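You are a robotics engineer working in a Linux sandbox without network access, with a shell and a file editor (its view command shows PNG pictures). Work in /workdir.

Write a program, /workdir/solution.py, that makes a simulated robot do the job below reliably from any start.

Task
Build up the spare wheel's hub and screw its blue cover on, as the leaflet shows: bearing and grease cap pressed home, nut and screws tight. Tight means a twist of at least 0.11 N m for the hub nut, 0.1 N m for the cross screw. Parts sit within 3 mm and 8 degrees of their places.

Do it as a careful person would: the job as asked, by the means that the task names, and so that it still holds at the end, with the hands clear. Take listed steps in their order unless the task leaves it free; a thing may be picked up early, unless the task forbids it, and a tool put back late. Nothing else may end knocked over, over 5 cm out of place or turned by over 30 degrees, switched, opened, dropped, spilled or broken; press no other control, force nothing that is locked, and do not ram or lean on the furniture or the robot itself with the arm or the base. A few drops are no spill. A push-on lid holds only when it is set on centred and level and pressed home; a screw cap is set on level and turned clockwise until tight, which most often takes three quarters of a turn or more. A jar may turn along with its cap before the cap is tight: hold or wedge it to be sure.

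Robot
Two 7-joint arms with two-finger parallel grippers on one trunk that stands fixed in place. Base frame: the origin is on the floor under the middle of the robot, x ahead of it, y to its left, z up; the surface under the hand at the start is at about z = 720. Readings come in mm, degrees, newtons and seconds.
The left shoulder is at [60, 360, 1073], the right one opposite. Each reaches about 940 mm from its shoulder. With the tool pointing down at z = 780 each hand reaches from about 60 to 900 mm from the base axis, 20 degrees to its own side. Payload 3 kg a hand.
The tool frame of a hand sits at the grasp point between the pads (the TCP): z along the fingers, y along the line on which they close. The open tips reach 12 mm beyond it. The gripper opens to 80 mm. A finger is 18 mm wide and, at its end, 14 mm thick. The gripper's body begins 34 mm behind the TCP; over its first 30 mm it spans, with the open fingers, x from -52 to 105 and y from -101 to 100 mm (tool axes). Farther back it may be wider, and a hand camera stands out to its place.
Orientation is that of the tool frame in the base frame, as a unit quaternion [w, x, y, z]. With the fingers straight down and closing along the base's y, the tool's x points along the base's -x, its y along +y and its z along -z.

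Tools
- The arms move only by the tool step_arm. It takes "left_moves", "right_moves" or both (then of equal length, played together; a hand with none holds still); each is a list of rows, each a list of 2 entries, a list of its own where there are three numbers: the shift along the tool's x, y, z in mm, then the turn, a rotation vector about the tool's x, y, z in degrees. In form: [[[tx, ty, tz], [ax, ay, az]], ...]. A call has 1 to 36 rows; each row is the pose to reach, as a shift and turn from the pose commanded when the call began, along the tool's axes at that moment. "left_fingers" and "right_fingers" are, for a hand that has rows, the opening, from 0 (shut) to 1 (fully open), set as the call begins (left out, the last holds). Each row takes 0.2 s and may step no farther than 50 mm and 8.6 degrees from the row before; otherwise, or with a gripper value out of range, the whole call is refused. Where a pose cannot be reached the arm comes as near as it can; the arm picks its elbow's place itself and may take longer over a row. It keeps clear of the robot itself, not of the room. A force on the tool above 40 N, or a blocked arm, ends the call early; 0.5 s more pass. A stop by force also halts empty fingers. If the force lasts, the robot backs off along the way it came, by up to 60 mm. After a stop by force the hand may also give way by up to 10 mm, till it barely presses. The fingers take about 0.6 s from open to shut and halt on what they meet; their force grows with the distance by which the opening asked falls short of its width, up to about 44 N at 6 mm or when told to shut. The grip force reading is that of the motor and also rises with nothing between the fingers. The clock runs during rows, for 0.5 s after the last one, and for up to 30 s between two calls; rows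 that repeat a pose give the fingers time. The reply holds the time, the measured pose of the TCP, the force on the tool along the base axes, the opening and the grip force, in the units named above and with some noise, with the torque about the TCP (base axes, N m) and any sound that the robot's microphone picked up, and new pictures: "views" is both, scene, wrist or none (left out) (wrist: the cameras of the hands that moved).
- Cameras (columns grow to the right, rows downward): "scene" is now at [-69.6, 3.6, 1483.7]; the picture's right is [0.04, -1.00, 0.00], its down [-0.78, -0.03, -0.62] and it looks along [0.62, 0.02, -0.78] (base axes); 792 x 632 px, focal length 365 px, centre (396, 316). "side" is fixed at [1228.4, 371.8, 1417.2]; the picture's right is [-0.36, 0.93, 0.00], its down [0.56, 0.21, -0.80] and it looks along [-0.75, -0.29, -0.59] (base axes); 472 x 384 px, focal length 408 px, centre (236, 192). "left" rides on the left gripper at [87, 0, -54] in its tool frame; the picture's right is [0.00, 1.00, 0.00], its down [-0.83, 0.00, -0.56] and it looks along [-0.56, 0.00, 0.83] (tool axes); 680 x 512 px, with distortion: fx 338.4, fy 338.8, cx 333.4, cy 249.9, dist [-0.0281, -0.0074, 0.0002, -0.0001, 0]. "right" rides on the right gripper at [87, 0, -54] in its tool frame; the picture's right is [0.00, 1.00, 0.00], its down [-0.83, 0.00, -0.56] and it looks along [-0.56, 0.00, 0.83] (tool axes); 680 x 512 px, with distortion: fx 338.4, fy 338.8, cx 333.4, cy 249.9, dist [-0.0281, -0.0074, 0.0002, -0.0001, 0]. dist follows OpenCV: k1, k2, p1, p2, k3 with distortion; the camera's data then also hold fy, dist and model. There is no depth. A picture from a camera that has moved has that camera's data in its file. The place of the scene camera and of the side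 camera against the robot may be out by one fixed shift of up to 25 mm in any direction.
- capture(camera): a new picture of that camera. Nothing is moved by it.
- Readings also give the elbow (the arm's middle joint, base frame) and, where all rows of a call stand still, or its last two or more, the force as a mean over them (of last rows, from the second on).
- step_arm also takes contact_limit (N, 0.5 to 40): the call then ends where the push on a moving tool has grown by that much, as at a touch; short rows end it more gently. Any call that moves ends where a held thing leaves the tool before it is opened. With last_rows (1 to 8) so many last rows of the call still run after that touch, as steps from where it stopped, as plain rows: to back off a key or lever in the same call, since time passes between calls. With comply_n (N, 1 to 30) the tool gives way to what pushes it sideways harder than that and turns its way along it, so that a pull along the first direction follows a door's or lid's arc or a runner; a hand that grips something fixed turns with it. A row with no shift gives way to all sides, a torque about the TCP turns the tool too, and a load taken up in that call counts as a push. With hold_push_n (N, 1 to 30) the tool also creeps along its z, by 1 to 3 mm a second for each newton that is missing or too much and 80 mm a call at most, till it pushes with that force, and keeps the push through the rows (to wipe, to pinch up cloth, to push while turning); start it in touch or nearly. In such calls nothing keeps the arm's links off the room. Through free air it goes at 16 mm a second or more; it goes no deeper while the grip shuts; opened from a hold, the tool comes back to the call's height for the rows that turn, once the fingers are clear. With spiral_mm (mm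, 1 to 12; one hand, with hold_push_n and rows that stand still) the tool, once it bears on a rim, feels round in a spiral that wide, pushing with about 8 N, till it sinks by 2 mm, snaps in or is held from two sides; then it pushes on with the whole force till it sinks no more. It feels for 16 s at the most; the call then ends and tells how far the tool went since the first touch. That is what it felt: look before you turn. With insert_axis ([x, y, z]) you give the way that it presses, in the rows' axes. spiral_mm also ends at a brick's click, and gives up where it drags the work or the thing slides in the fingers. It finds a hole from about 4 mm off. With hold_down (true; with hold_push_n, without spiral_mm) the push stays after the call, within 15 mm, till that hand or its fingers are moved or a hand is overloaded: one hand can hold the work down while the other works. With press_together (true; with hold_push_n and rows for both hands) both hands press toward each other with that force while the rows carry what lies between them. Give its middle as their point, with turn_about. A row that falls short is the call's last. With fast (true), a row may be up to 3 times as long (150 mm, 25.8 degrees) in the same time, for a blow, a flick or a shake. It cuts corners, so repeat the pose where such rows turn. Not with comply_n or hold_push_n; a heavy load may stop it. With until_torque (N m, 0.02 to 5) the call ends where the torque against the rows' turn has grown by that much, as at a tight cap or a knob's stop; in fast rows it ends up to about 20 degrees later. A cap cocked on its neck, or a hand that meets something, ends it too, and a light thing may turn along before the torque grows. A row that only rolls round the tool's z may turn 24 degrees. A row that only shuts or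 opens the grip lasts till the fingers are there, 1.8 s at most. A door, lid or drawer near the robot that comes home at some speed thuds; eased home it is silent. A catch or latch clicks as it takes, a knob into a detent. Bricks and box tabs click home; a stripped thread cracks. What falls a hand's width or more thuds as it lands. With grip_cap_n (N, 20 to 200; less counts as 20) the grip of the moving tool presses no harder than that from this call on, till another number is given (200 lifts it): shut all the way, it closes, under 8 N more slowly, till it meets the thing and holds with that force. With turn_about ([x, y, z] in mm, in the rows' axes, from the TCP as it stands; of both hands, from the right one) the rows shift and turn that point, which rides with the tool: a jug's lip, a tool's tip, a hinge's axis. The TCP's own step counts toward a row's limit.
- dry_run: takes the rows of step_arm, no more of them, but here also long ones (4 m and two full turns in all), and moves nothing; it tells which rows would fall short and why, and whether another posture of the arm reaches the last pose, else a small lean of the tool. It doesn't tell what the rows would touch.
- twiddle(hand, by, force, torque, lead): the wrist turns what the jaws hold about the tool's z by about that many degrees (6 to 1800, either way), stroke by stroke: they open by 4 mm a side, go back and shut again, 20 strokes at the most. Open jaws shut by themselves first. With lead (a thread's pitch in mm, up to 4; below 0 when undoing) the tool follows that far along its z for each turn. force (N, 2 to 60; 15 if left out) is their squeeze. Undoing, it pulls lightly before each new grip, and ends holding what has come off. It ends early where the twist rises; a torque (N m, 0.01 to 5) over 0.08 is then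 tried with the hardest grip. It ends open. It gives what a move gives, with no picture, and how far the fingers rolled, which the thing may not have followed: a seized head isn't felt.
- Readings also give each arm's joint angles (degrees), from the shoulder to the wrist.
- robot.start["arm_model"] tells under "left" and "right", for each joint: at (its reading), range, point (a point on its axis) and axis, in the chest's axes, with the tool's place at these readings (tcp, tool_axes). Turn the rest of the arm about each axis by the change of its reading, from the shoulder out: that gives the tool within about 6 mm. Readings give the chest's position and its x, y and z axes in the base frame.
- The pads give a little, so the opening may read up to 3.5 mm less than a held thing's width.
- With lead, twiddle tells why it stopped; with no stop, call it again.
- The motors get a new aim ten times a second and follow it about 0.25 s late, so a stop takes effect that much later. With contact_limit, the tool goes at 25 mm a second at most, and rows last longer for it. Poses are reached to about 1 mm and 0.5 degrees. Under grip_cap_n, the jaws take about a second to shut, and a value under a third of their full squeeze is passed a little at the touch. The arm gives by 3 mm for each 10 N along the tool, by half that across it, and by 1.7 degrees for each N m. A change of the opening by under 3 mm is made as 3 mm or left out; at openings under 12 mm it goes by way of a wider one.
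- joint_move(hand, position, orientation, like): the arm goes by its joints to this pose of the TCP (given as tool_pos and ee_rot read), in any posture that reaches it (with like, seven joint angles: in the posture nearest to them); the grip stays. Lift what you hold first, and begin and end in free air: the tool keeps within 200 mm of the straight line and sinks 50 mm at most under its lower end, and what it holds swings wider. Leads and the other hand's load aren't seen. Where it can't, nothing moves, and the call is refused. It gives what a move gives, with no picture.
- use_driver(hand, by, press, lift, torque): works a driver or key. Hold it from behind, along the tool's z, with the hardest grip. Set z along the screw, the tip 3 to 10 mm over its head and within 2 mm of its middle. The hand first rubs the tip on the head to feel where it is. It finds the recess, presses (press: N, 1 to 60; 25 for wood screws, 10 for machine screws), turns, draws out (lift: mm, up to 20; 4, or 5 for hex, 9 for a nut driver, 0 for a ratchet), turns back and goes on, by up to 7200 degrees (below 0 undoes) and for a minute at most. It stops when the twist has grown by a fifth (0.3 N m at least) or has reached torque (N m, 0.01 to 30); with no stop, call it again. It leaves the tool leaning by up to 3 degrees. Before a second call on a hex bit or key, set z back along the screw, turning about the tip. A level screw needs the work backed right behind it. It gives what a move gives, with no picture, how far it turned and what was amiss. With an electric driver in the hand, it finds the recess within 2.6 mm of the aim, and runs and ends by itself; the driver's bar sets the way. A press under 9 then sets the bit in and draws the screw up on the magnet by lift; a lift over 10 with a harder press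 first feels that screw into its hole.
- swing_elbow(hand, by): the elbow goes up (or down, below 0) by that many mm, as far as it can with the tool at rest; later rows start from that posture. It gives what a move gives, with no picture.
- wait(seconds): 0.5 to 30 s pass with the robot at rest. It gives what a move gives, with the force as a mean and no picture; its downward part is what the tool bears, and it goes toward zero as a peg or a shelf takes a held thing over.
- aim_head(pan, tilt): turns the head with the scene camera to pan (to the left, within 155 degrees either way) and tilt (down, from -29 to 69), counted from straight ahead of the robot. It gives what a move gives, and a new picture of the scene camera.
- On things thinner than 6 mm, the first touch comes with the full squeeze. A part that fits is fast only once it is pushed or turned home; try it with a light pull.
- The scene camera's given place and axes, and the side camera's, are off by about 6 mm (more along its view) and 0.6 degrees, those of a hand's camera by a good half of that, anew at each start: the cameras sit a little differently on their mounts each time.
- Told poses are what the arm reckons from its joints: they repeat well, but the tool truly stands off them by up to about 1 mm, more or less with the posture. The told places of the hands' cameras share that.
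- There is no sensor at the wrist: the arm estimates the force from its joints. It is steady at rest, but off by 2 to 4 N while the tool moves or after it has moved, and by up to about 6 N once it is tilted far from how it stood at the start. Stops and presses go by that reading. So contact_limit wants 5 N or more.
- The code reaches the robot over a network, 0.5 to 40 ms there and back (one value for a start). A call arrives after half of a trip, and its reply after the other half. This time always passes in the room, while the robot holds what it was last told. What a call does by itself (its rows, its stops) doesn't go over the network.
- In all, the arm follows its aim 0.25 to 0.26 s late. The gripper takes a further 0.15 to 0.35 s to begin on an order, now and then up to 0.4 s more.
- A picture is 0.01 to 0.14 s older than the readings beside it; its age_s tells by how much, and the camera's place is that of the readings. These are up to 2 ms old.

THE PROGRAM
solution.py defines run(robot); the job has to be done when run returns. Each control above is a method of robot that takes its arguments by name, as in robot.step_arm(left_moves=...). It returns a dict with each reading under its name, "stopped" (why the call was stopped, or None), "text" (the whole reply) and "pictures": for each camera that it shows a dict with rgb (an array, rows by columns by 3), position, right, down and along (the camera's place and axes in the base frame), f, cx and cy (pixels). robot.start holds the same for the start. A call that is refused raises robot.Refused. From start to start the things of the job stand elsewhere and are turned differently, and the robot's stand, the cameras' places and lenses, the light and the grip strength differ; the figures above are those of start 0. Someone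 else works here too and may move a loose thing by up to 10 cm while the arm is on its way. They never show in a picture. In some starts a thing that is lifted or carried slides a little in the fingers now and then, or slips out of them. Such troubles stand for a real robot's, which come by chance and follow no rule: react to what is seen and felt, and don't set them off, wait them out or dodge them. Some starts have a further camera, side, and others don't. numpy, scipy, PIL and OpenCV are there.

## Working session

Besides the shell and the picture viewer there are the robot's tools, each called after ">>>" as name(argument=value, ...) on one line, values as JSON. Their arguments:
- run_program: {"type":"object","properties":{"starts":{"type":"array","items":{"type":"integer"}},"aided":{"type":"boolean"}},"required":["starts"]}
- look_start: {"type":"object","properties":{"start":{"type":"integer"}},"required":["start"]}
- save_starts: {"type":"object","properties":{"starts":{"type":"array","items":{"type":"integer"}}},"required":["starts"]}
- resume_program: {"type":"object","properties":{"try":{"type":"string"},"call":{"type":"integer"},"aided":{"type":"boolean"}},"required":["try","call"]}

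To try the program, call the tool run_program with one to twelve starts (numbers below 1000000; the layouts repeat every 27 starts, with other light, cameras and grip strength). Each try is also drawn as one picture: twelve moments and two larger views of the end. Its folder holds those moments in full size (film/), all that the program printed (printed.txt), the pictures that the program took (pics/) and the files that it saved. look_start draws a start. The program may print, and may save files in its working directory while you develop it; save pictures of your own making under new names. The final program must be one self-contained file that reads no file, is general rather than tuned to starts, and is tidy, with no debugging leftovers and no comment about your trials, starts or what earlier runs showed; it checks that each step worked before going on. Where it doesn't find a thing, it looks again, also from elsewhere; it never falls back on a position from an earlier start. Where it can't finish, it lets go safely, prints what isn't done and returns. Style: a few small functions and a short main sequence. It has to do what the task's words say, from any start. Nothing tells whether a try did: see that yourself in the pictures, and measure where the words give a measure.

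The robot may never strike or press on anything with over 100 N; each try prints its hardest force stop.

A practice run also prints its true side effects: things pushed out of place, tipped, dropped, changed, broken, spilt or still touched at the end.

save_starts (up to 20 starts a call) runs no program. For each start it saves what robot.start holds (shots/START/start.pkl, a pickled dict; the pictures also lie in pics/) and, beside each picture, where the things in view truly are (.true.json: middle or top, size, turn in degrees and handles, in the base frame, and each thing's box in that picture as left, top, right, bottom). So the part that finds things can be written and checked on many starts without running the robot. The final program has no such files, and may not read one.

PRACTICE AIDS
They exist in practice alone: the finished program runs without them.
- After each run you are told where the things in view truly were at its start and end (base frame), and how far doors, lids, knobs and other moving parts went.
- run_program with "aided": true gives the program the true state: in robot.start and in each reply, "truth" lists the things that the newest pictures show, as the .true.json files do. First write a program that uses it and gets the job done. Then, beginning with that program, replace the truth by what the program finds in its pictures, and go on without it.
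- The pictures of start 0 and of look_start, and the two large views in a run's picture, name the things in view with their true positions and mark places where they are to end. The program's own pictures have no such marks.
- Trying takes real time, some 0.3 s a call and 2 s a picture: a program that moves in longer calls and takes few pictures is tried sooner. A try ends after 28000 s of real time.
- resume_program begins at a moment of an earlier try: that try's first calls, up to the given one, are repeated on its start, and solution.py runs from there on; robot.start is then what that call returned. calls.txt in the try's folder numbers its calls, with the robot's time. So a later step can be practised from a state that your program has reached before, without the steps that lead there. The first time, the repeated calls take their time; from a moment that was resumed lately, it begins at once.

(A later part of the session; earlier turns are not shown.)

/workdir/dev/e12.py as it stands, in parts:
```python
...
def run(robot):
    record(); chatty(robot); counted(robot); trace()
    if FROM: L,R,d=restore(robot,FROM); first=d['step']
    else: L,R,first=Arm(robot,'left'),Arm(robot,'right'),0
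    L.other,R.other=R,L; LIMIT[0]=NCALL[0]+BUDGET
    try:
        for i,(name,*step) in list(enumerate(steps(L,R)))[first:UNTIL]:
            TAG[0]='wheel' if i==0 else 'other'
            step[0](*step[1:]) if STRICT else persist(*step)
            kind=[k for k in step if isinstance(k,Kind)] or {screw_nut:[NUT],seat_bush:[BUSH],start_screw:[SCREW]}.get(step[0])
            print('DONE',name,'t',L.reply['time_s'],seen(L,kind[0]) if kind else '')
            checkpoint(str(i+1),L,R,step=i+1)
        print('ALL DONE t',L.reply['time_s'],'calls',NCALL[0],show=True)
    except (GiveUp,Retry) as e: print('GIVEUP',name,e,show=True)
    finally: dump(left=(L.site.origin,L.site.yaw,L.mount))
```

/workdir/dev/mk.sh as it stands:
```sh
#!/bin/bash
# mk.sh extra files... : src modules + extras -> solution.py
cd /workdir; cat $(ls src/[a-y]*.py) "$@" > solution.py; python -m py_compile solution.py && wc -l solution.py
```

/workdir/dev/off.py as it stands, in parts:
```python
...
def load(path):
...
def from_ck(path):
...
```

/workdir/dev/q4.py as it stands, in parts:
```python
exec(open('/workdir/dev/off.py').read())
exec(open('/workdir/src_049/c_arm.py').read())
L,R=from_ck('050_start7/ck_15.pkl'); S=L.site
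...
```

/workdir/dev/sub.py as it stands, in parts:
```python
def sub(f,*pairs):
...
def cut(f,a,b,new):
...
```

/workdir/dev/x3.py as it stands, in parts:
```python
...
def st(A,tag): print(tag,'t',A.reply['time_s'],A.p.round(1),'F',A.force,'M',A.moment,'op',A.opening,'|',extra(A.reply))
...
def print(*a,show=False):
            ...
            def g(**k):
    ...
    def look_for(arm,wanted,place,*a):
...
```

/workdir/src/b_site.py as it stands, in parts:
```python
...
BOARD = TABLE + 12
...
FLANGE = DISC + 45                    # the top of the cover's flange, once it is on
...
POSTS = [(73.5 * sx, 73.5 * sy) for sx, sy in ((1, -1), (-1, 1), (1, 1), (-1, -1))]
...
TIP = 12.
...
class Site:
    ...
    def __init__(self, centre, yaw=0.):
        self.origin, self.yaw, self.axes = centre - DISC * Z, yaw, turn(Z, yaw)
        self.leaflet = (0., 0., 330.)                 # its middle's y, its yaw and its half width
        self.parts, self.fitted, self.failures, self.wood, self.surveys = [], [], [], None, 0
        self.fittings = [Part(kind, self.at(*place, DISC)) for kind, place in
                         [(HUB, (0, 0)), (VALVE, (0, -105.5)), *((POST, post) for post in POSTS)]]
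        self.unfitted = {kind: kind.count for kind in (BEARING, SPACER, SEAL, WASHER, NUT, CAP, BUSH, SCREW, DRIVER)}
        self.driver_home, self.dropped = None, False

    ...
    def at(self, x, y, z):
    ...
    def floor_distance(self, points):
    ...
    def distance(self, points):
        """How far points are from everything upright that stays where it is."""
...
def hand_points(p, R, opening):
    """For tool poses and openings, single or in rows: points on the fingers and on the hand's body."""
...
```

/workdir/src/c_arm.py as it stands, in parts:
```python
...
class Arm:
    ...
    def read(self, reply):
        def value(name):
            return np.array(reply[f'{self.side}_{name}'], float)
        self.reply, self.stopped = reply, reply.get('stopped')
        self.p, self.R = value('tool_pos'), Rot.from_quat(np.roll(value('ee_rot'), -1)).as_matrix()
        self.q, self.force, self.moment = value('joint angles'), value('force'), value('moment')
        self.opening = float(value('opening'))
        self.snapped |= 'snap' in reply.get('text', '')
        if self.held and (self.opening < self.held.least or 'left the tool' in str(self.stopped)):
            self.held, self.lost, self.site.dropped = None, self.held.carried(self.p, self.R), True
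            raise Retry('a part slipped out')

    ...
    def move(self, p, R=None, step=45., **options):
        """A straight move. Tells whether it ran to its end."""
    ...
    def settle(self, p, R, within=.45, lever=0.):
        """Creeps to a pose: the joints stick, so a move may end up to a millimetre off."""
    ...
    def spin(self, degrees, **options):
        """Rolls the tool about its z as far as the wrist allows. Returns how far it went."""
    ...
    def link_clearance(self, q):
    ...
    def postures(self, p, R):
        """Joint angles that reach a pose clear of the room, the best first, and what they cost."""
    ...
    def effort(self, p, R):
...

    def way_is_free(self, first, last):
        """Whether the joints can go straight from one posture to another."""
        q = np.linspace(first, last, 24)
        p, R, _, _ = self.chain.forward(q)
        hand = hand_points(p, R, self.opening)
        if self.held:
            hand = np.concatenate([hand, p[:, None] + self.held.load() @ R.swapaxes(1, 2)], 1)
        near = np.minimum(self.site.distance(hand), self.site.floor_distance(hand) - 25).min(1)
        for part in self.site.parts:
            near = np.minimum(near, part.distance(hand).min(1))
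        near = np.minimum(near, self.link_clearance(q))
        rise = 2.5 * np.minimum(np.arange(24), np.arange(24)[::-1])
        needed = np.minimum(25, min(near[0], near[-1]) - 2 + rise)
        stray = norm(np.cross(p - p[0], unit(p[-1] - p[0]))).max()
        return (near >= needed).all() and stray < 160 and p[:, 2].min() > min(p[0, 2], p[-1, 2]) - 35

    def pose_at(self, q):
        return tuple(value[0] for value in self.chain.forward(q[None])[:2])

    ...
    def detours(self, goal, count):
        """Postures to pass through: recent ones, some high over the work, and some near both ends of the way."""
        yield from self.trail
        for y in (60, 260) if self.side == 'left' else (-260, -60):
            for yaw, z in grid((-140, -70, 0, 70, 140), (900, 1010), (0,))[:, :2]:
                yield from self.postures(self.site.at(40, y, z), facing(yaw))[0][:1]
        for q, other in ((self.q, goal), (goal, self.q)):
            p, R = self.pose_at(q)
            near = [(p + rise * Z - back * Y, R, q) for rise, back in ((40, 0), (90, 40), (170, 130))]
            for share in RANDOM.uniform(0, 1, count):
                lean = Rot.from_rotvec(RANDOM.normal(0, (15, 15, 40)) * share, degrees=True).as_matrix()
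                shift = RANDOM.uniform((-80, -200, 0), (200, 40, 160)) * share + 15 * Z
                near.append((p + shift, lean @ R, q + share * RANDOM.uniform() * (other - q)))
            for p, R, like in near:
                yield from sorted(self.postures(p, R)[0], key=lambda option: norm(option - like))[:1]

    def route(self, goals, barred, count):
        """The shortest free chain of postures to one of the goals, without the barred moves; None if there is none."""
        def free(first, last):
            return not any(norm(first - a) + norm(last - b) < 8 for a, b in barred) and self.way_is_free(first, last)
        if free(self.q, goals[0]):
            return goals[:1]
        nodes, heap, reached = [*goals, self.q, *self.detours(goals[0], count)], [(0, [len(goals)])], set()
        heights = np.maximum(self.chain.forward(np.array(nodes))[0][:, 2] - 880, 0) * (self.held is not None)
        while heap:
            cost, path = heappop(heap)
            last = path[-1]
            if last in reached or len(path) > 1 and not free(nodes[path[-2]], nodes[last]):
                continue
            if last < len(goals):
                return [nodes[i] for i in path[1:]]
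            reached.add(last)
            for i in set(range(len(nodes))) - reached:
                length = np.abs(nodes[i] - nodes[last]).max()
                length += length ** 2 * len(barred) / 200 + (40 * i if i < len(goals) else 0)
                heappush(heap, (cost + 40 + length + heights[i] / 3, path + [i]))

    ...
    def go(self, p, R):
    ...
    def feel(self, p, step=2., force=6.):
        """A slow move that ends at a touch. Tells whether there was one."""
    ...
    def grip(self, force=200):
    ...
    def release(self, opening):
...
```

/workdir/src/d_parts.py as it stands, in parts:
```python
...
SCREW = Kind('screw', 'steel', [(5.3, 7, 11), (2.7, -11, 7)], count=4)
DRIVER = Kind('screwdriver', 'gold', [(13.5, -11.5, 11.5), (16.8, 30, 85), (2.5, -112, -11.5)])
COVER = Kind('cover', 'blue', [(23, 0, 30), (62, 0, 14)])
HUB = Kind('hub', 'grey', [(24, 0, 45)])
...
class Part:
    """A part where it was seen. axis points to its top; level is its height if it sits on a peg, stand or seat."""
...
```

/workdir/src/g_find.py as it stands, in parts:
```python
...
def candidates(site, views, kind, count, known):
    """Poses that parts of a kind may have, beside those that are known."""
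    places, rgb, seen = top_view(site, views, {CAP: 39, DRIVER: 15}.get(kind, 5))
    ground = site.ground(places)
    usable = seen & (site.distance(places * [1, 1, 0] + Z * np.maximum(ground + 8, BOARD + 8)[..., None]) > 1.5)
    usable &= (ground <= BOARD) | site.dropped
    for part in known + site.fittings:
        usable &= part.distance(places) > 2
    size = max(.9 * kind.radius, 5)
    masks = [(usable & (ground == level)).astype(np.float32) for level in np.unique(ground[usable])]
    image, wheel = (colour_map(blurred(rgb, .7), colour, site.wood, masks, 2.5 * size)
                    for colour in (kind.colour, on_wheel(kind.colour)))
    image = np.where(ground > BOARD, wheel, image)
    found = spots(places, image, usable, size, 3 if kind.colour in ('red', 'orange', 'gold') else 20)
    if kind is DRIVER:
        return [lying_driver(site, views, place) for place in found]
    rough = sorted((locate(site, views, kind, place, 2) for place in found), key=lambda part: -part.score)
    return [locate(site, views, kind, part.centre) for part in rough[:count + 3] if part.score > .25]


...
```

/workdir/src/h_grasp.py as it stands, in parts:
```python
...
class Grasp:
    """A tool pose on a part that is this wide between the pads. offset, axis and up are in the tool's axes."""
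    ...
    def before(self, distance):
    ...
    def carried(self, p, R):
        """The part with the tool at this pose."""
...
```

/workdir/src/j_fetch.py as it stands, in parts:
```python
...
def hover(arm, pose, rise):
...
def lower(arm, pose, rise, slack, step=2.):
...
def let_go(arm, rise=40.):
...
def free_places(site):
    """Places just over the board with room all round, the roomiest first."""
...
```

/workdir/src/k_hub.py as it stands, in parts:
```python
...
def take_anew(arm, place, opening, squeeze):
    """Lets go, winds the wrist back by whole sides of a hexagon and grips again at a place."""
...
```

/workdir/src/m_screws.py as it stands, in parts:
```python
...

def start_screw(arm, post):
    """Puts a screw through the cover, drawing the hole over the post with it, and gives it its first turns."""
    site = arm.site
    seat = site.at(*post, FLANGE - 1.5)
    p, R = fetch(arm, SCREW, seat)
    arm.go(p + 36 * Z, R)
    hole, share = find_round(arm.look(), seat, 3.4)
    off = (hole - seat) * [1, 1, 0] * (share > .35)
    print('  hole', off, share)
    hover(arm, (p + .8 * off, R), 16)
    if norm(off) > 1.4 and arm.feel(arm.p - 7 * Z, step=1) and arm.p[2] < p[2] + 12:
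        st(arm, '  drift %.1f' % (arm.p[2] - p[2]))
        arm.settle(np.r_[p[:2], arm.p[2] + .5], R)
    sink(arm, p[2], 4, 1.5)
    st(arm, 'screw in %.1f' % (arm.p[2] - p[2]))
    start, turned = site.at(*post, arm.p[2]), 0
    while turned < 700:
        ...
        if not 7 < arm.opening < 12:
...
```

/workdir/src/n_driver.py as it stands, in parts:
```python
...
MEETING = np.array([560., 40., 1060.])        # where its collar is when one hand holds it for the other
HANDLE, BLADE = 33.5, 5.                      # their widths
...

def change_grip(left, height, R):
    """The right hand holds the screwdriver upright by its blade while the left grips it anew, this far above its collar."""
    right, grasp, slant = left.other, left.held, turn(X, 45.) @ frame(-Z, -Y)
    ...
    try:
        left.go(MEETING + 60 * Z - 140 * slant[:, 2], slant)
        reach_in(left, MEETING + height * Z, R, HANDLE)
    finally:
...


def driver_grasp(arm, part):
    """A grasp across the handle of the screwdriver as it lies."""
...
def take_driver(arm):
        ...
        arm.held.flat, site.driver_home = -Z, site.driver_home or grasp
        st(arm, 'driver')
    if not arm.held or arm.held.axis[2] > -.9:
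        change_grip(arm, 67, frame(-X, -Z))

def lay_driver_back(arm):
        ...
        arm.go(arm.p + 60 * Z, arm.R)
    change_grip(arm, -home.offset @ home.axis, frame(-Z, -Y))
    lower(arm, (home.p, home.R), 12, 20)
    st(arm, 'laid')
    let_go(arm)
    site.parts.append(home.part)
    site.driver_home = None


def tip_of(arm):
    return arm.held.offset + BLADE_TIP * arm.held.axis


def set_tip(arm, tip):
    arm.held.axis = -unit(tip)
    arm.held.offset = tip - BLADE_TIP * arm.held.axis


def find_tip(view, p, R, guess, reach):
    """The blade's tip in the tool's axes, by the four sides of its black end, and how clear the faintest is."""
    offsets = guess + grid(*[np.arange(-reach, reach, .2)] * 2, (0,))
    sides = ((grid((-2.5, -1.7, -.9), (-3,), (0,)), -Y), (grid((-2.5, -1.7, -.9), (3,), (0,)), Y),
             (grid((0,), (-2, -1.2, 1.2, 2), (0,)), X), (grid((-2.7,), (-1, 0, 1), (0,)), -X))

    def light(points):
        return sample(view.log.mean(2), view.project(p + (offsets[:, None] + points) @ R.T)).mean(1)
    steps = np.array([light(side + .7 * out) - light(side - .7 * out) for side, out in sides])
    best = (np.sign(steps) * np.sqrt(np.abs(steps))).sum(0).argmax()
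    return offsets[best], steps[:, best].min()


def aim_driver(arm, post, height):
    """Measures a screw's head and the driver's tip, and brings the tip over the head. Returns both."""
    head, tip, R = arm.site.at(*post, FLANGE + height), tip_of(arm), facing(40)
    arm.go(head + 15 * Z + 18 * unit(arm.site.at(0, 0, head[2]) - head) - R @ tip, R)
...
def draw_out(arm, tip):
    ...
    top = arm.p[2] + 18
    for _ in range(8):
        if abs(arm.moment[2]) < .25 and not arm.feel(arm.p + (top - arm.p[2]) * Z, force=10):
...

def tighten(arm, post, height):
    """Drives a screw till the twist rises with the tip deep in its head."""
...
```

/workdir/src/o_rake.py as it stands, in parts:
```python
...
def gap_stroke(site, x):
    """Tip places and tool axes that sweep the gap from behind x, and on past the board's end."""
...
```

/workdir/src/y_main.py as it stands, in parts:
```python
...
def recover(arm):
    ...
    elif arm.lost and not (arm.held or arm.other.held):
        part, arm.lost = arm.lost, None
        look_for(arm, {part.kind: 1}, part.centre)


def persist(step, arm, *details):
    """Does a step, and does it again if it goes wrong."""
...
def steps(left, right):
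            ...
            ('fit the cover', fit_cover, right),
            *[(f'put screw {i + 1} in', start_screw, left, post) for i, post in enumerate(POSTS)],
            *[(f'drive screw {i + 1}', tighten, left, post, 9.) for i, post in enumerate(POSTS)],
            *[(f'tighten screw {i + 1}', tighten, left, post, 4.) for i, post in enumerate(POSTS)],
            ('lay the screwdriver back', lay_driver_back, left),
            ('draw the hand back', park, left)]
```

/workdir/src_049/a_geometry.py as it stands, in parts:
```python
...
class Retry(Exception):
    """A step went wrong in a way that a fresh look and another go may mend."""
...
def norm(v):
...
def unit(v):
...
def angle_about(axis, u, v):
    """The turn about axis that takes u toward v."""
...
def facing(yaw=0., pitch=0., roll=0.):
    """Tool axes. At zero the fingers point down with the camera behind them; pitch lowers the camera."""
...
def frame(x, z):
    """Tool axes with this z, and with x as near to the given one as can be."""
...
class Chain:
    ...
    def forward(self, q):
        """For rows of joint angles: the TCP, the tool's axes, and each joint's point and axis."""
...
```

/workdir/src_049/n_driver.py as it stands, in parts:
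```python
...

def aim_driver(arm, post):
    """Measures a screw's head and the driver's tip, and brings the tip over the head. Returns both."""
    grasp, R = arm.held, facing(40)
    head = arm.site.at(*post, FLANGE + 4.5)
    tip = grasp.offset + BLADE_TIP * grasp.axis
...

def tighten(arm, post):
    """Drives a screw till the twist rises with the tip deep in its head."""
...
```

View /workdir/v/a.png

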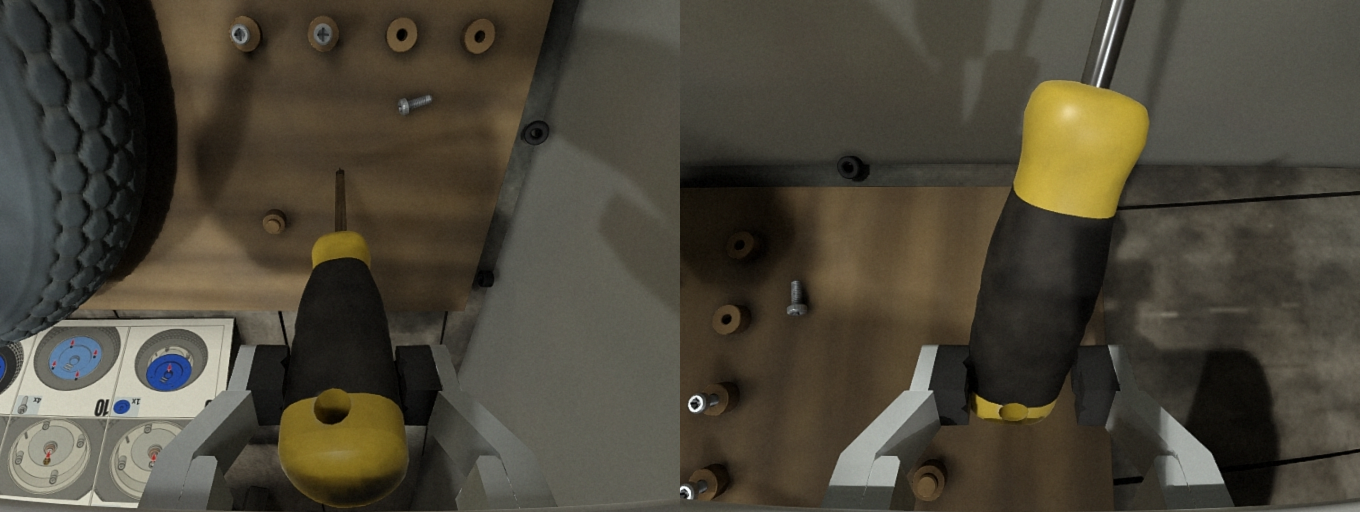

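```bash
cd /workdir; for f in runs/04[5-9]_*/log.txt runs/05*/log.txt; do awk -v f=$f '/grip /{g=$0} /left the tool/&&/^STOP/{print f; print "   " g; print "   " $0}' $f; done | sed -E 's/ M \[[^]]*\]//; s/ F \[[^]]*\]//; s/: the held thing left the tool; the commanded pose ?[a-z]* / /; s/ +/ /g; s/\] \[[^]]*\] \[[^]]*\]/]/; s/runs.//; s/.log.txt//; s/sq . pitch -?[0-9]+ w [0-9.]+ t [0-9.]+//; s/STOP call [0-9]+ stopped//; s/\(left hand\)//; s/op .*//' | paste - - - | cut -c1-220
```

```text
049_start0	 grip grease cap  [563. 508.4 760.6] 	   now the left [554.6, 454.8, 838.8] fetch>set_down>lower>go>travel><genexpr>>by_joints
049_start0	 grip grease cap  [555.4 459.9 760.8] 	   now the left [567.8, 382.5, 902.7] slide_on>onto_axle>lower>go>travel><genexpr>>by_joints
050_start1	 grip rubber bush  [490.9 502.2 747.5] 	   now the left [500.6, 72.9, 969.3] persist>seat_bush>lower>go>travel><genexpr>>by_joints
050_start19	 grip rubber bush  [389.1 477.4 745.1] 	   now the left [468.2, 382.9, 904.4] persist>seat_bush>lower>go>travel><genexpr>>by_joints
050_start3	 grip dust seal  [499.7 547.4 746.9] 	   now the left [548.0, 444.5, 782.4] fetch>set_down>lower>go>travel><genexpr>>by_joints
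050_start6	 grip rubber bush  [530.9 400.9 748.1] 	  in row 3  left [537.6, 391.6, 791.6] run>persist>seat_bush>fetch>take>move>rows
052_start0	 grip spacer  [678.9 323. 738.7] 	   now the left [494.0, 340.6, 849.7] set_down>lower>hover>go>travel><genexpr>>by_joints
052_start1	 grip grease cap  [395.6 432.4 760.6] 	  in row 4  left [395.2, 432.1, 805.1] press_on>slide_on>onto_axle>fetch>take>move>rows
052_start1	 grip screwdriver  [338.1 342.6 753.6] 	   now the left [364.6, 279.3, 924.4] rake_out>take_driver>change_grip>go>travel><genexpr>>by_joints
052_start19	 grip bearing  [575.5 458.1 745. ] 	  in row 4  left [575.2, 457.8, 790.1] press_on>slide_on>onto_axle>fetch>take>move>rows
052_start19	 grip grease cap  [515.9 445.6 760.7] 	  in row 4  left [516.3, 444.9, 804.9] press_on>slide_on>onto_axle>fetch>take>move>rows
052_start19	 grip screwdriver  [338.9 376.7 754.6] 	   now the left [441.7, 169.2, 957.6] persist>tighten>aim_driver>go>travel><genexpr>>by_joints
052_start3	 grip screwdriver  [382.8 372.9 754.6] 	   now the left [560.0, 47.6, 1109.8] lay_driver_back>take_driver>change_grip>go>travel><genexpr>>by_joints
052_start6	 grip screwdriver  [339.8 344.8 752.6] 	  in row 4  left [346.2, 343.9, 798.3] seat_bush>fetch>rake_out>take_driver>take>move>rows
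052_start6	 grip screwdriver  [325.1 343.4 753.6] 	  in row 3  left [612.2, 410.0, 861.3] seat_bush>fetch>rake_out>rake>stroke>move>rows
```

```bash
cd /workdir; python - <<'EOF'
exec(open('/workdir/dev/sub.py').read())
cut('c_arm.py','    def way_is_free','    def pose_at','''    def clearance(self, q):
        """For rows of joint angles: how much room the arm, the hand and its load have."""
        p, R, _, _ = self.chain.forward(q)
        hand = hand_points(p, R, self.opening)
        if self.held:
            hand = np.concatenate([hand, p[:, None] + self.held.load() @ R.swapaxes(1, 2)], 1)
        near = [self.site.distance(hand), self.site.floor_distance(hand) - 25]
        near += [part.distance(hand) for part in self.site.parts + self.site.fittings]
        return np.minimum(np.min(near, axis=(0, 2)), self.link_clearance(q))

    def way_is_free(self, first, last):
        """Whether the joints can go straight from one posture to another."""
        q = np.linspace(first, last, 24)
        p, near, rise = self.chain.forward(q)[0], self.clearance(q), 2.5 * np.arange(24) - 2
        needed = np.minimum(25, np.minimum(near[0] + rise, near[-1] + rise[::-1]))
        stray = norm(np.cross(p - p[0], unit(p[-1] - p[0]))).max()
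        return (near >= needed).all() and stray < 160 and p[:, 2].min() > min(p[0, 2], p[-1, 2]) - 35

''')
sub('c_arm.py','''        nodes, heap, reached = [*goals, self.q, *self.detours(goals[0], count)], [(0, [len(goals)])], set()
''','''        stops = np.array([*self.detours(goals[0], count)])
        nodes, heap, reached = [*goals, self.q, *stops[self.clearance(stops) > 12]], [(0, [len(goals)])], set()
''',"(-140, -70, 0, 70, 140), (900, 1010), (0,))","(-140, -70, 0, 70, 140), (900, 1010, 1100), (0,))",
"""            self.held, self.lost, self.site.dropped = None, self.held.carried(self.p, self.R), True
""","""            self.held, self.lost = None, self.held.carried(self.p, self.R)
""")
sub('b_site.py',"self.driver_home, self.dropped = None, False","self.driver_home, self.dropped, self.turned = None, [], {}")
sub('g_find.py',"usable &= (ground <= BOARD) | site.dropped","usable &= (ground <= BOARD) | (kind in site.dropped)")
sub('d_parts.py',"[(23, 0, 30), (62, 0, 14)]","[(23, 0, 30), (62, 0, 14), (82, 0, 10)]")
sub('y_main.py','''        part, arm.lost = arm.lost, None
        look_for(arm, {part.kind: 1}, part.centre)
''','''        part, arm.lost = arm.lost, None
        arm.site.dropped.append(part.kind)
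        if look_for(arm, {part.kind: 1}, part.centre):
            arm.site.dropped.pop()
''',"range(8)","range(12)",
'''            *[(f'put screw {i + 1} in', start_screw, left, post) for i, post in enumerate(POSTS)],
            *[(f'drive screw {i + 1}', tighten, left, post, 9.) for i, post in enumerate(POSTS)],
            *[(f'tighten screw {i + 1}', tighten, left, post, 4.) for i, post in enumerate(POSTS)],
''','''            *[(f'put screw {i + 1} in', insert_screw, left, post) for i, post in enumerate(POSTS)],
            *[(f'run screw {i + 1} down', run_down, left, post) for i, post in enumerate(POSTS)],
            *[(f'tighten screw {i % 4 + 1}', tighten, left, post) for i, post in enumerate(2 * POSTS)],
''')
sub('m_screws.py','def start_screw','def insert_screw','drawing the hole over the post with it, and gives it its first turns."""','and draws the hole over the post with it."""')
cut('m_screws.py',"    start, turned = site.at",None,'''    let_go(arm)
    site.unfitted[SCREW] -= 1
    site.turned[post] = 0


def run_down(arm, post):
    """Turns a screw with the fingers till its head bears. They come down on it square to the dome."""
    site = arm.site
    if post not in site.turned:
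        insert_screw(arm, post)
    place, outward = site.at(*post, FLANGE + TIP + 2.5), angle_about(Z, X, np.r_[post, 0])
    R = min((facing(outward), facing(outward + 180)), key=lambda R: arm.effort(place, R))
    arm.go(place + 35 * Z, R)
    arm.move(place + 12 * Z, R, opening=21)
    arm.settle(place + 12 * Z, R)
    arm.feel(place, step=3, force=8)
    arm.grip()
    while 7 < arm.opening < 12:
        site.turned[post] += arm.spin(300)
        st(arm, 'stroke %d' % site.turned[post])
        if site.turned[post] > 2000:
            arm.release(14)
            return arm.move(place + 40 * Z)
        take_anew(arm, place - min(site.turned[post] / 1000, 1) * Z, 14, 200)
    del site.turned[post]
    site.unfitted[SCREW] += 1
    arm.lost = Part(SCREW, place)
    raise Retry('the screw has not stayed in its hole')
''')
sub('n_driver.py','def aim_driver(arm, post, height)','def aim_driver(arm, post)','FLANGE + height','FLANGE + 4','def tighten(arm, post, height)','def tighten(arm, post)','aim_driver(arm, post, height)','aim_driver(arm, post)',
'def change_grip(left, height, R):','def change_grip(left, place, R):','grips it anew, this far above its collar."""','grips it anew, at a place from its collar."""',
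'MEETING + height * Z, R, HANDLE','MEETING + place, R, HANDLE','change_grip(arm, 67, frame(-X, -Z))','change_grip(arm, 67 * Z, frame(-X, -Z))',
'''    change_grip(arm, -home.offset @ home.axis, frame(-Z, -Y))
    lower(arm, (home.p, home.R), 12, 20)
    st(arm, 'laid')
    let_go(arm)
    site.parts.append(home.part)
    site.driver_home = None
''','''    change_grip(arm, home.offset[0] * Z + min(home.offset[2] / 2, 3.5) * Y, frame(-Z, -Y))
    hover(arm, (home.p, home.R), 10)
    arm.feel(home.p)
    st(arm, 'laid')
    let_go(arm)
    site.driver_home = None
    look_for(arm, {DRIVER: 1}, home.part.centre)
''','''        st(arm, 'driver')
''','''        arm.move(arm.p + 50 * Z, step=25)
''')
sub('/workdir/dev/e12.py','start_screw:[SCREW]','insert_screw:[SCREW],run_down:[SCREW],fit_cover:[COVER]')
EOF
cat > dev/q10.py <<'EOF'
exec(open('/workdir/dev/off.py').read())
import builtins
for k in (0,19,7,3,20):
    L,R=from_ck(f'052_start{k}/ck_2.pkl'); S=L.site; S.dropped=[]
    part=[p for p in S.parts if p.kind is DRIVER][0]; g=driver_grasp(L,part); S.parts.remove(part)
    print(g.offset,-g.offset@g.axis)
    def r(p,Rm):
        t=time.time(); goals=L.postures(p,Rm)[0][:31:6]
        for c in (0,15,30):
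            rt=L.route(goals,[],c)
            if rt is not None: break
        print('   ',c,None if rt is None else [L.pose_at(q)[0].round().tolist() for q in rt],round(time.time()-t,1))
        L.q=goals[0] if rt is None else rt[-1]
    L.held=g; L.opening=33; L.q=L.postures(g.before(45)+50*Z,g.R)[0][0]
    up=frame(Y,Z)@frame(-Z,g.axis).T; r(MEETING-up@g.offset,up)
    Rb=frame(-X,-Z); L.q=L.postures(MEETING+67*Z,Rb)[0][0]; L.held=Grasp(Part(DRIVER,MEETING),MEETING+67*Z,Rb,33)
    r(free_places(S)[0]+(24+181)*Z,facing(0))
    for tip,Rm in gap_stroke(S,100)[:1]: r(tip-Rm@tip_of(L)+45*Z,Rm)
    r(MEETING+67*Z,Rb)
    S.fitted=[Part(COVER,S.at(0,0,FLANGE))]
    for post in POSTS: r(S.at(*np.array(post)*.83,FLANGE+19+181.5),facing(40))
EOF
python dev/q10.py
```

```text
  driver grasp (np.float64(50.0), np.float64(15.0)) 3.430371277063874
[49.9  0.7 10. ] 50.376617255650665
    0 [[345.0, 287.0, 939.0], [560.0, 47.0, 1110.0]] 1.9
    0 [[508.0, 335.0, 939.0]] 0.9
    0 [[529.0, 277.0, 1058.0], [529.0, 408.0, 888.0]] 1.2
    0 [[478.0, 325.0, 1100.0], [560.0, 40.0, 1127.0]] 1.6
    0 [[499.0, 4.0, 1024.0]] 0.0
    0 [[478.0, 125.0, 1100.0], [377.0, 126.0, 1024.0]] 1.0
    0 [[377.0, 86.0, 1114.0], [499.0, 126.0, 1024.0]] 1.0
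    0 [[499.0, 86.0, 1114.0], [377.0, 4.0, 1024.0]] 1.0
  driver grasp (np.float64(50.0), np.float64(15.0)) 3.515344265944688
[49.9  0.8 10.3] 50.425225463126644
    0 [[477.0, 375.0, 1010.0], [560.0, 47.0, 1110.0]] 1.8
    0 [[607.0, 445.0, 939.0]] 0.0
    0 [[537.0, 327.0, 1058.0], [537.0, 457.0, 888.0]] 1.0
    0 [[560.0, 40.0, 1127.0]] 0.0
    0 [[498.0, 54.0, 1024.0]] 0.0
    0 [[376.0, 136.0, 1114.0], [376.0, 176.0, 1024.0]] 1.0
    0 [[376.0, 136.0, 1114.0], [498.0, 176.0, 1024.0]] 1.0
    0 [[498.0, 136.0, 1114.0], [376.0, 54.0, 1024.0]] 1.0
  driver grasp (np.float64(50.0), np.float64(15.0)) 2.648655521035948
[49.9  0.7 10. ] 50.37661725565065
    0 [[345.0, 436.0, 939.0], [560.0, 47.0, 1110.0]] 1.6
    0 [[517.0, 585.0, 939.0]] 0.0
    0 [[537.0, 427.0, 1058.0], [537.0, 557.0, 888.0]] 1.0
    0 [[560.0, 40.0, 1127.0]] 0.0
    0 [[499.0, 154.0, 1024.0]] 0.0
    0 [[478.0, 275.0, 1100.0], [377.0, 275.0, 1024.0]] 1.1
    0 [[377.0, 235.0, 1114.0], [499.0, 276.0, 1024.0]] 1.0
    0 [[499.0, 236.0, 1114.0], [377.0, 153.0, 1024.0]] 1.0
  driver grasp (np.float64(50.0), np.float64(15.0)) 1.6920071485276587
[49.9  0.8 10.4] 50.435622005342985
    0 [[395.0, 337.0, 939.0], [560.0, 47.0, 1110.0]] 1.6
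    0 [[527.0, 375.0, 1010.0], [547.0, 445.0, 938.0]] 0.9
    0 [[527.0, 375.0, 1100.0], [560.0, 458.0, 888.0]] 1.5
    0 [[527.0, 375.0, 1100.0], [560.0, 40.0, 1127.0]] 1.6
    0 [[548.0, 54.0, 1023.0]] 0.0
    0 [[527.0, 175.0, 1100.0], [426.0, 176.0, 1023.0]] 1.1
    0 [[426.0, 136.0, 1113.0], [548.0, 176.0, 1023.0]] 1.0
    0 [[548.0, 136.0, 1113.0], [426.0, 54.0, 1023.0]] 1.0
  driver grasp (np.float64(50.0), np.float64(8.0)) 0.6975945651939672
[49.9  0.4  7.1] 50.23353881817676
    0 [[442.0, 288.0, 936.0], [560.0, 44.0, 1110.0]] 1.8
    0 [[578.0, 326.0, 1010.0], [598.0, 406.0, 938.0]] 1.0
    0 [[638.0, 278.0, 1058.0], [638.0, 408.0, 888.0]] 1.2
    0 [[560.0, 40.0, 1127.0]] 0.0
    0 [[599.0, 5.0, 1023.0]] 0.0
    0 [[477.0, 127.0, 1023.0]] 0.8
    0 [[477.0, 87.0, 1113.0], [599.0, 127.0, 1023.0]] 1.1
    0 [[599.0, 87.0, 1113.0], [477.0, 5.0, 1023.0]] 0.9
```

```bash
cd /workdir; dev/mk.sh dev/x3.py dev/e12.py
```

```text
2034 solution.py
```

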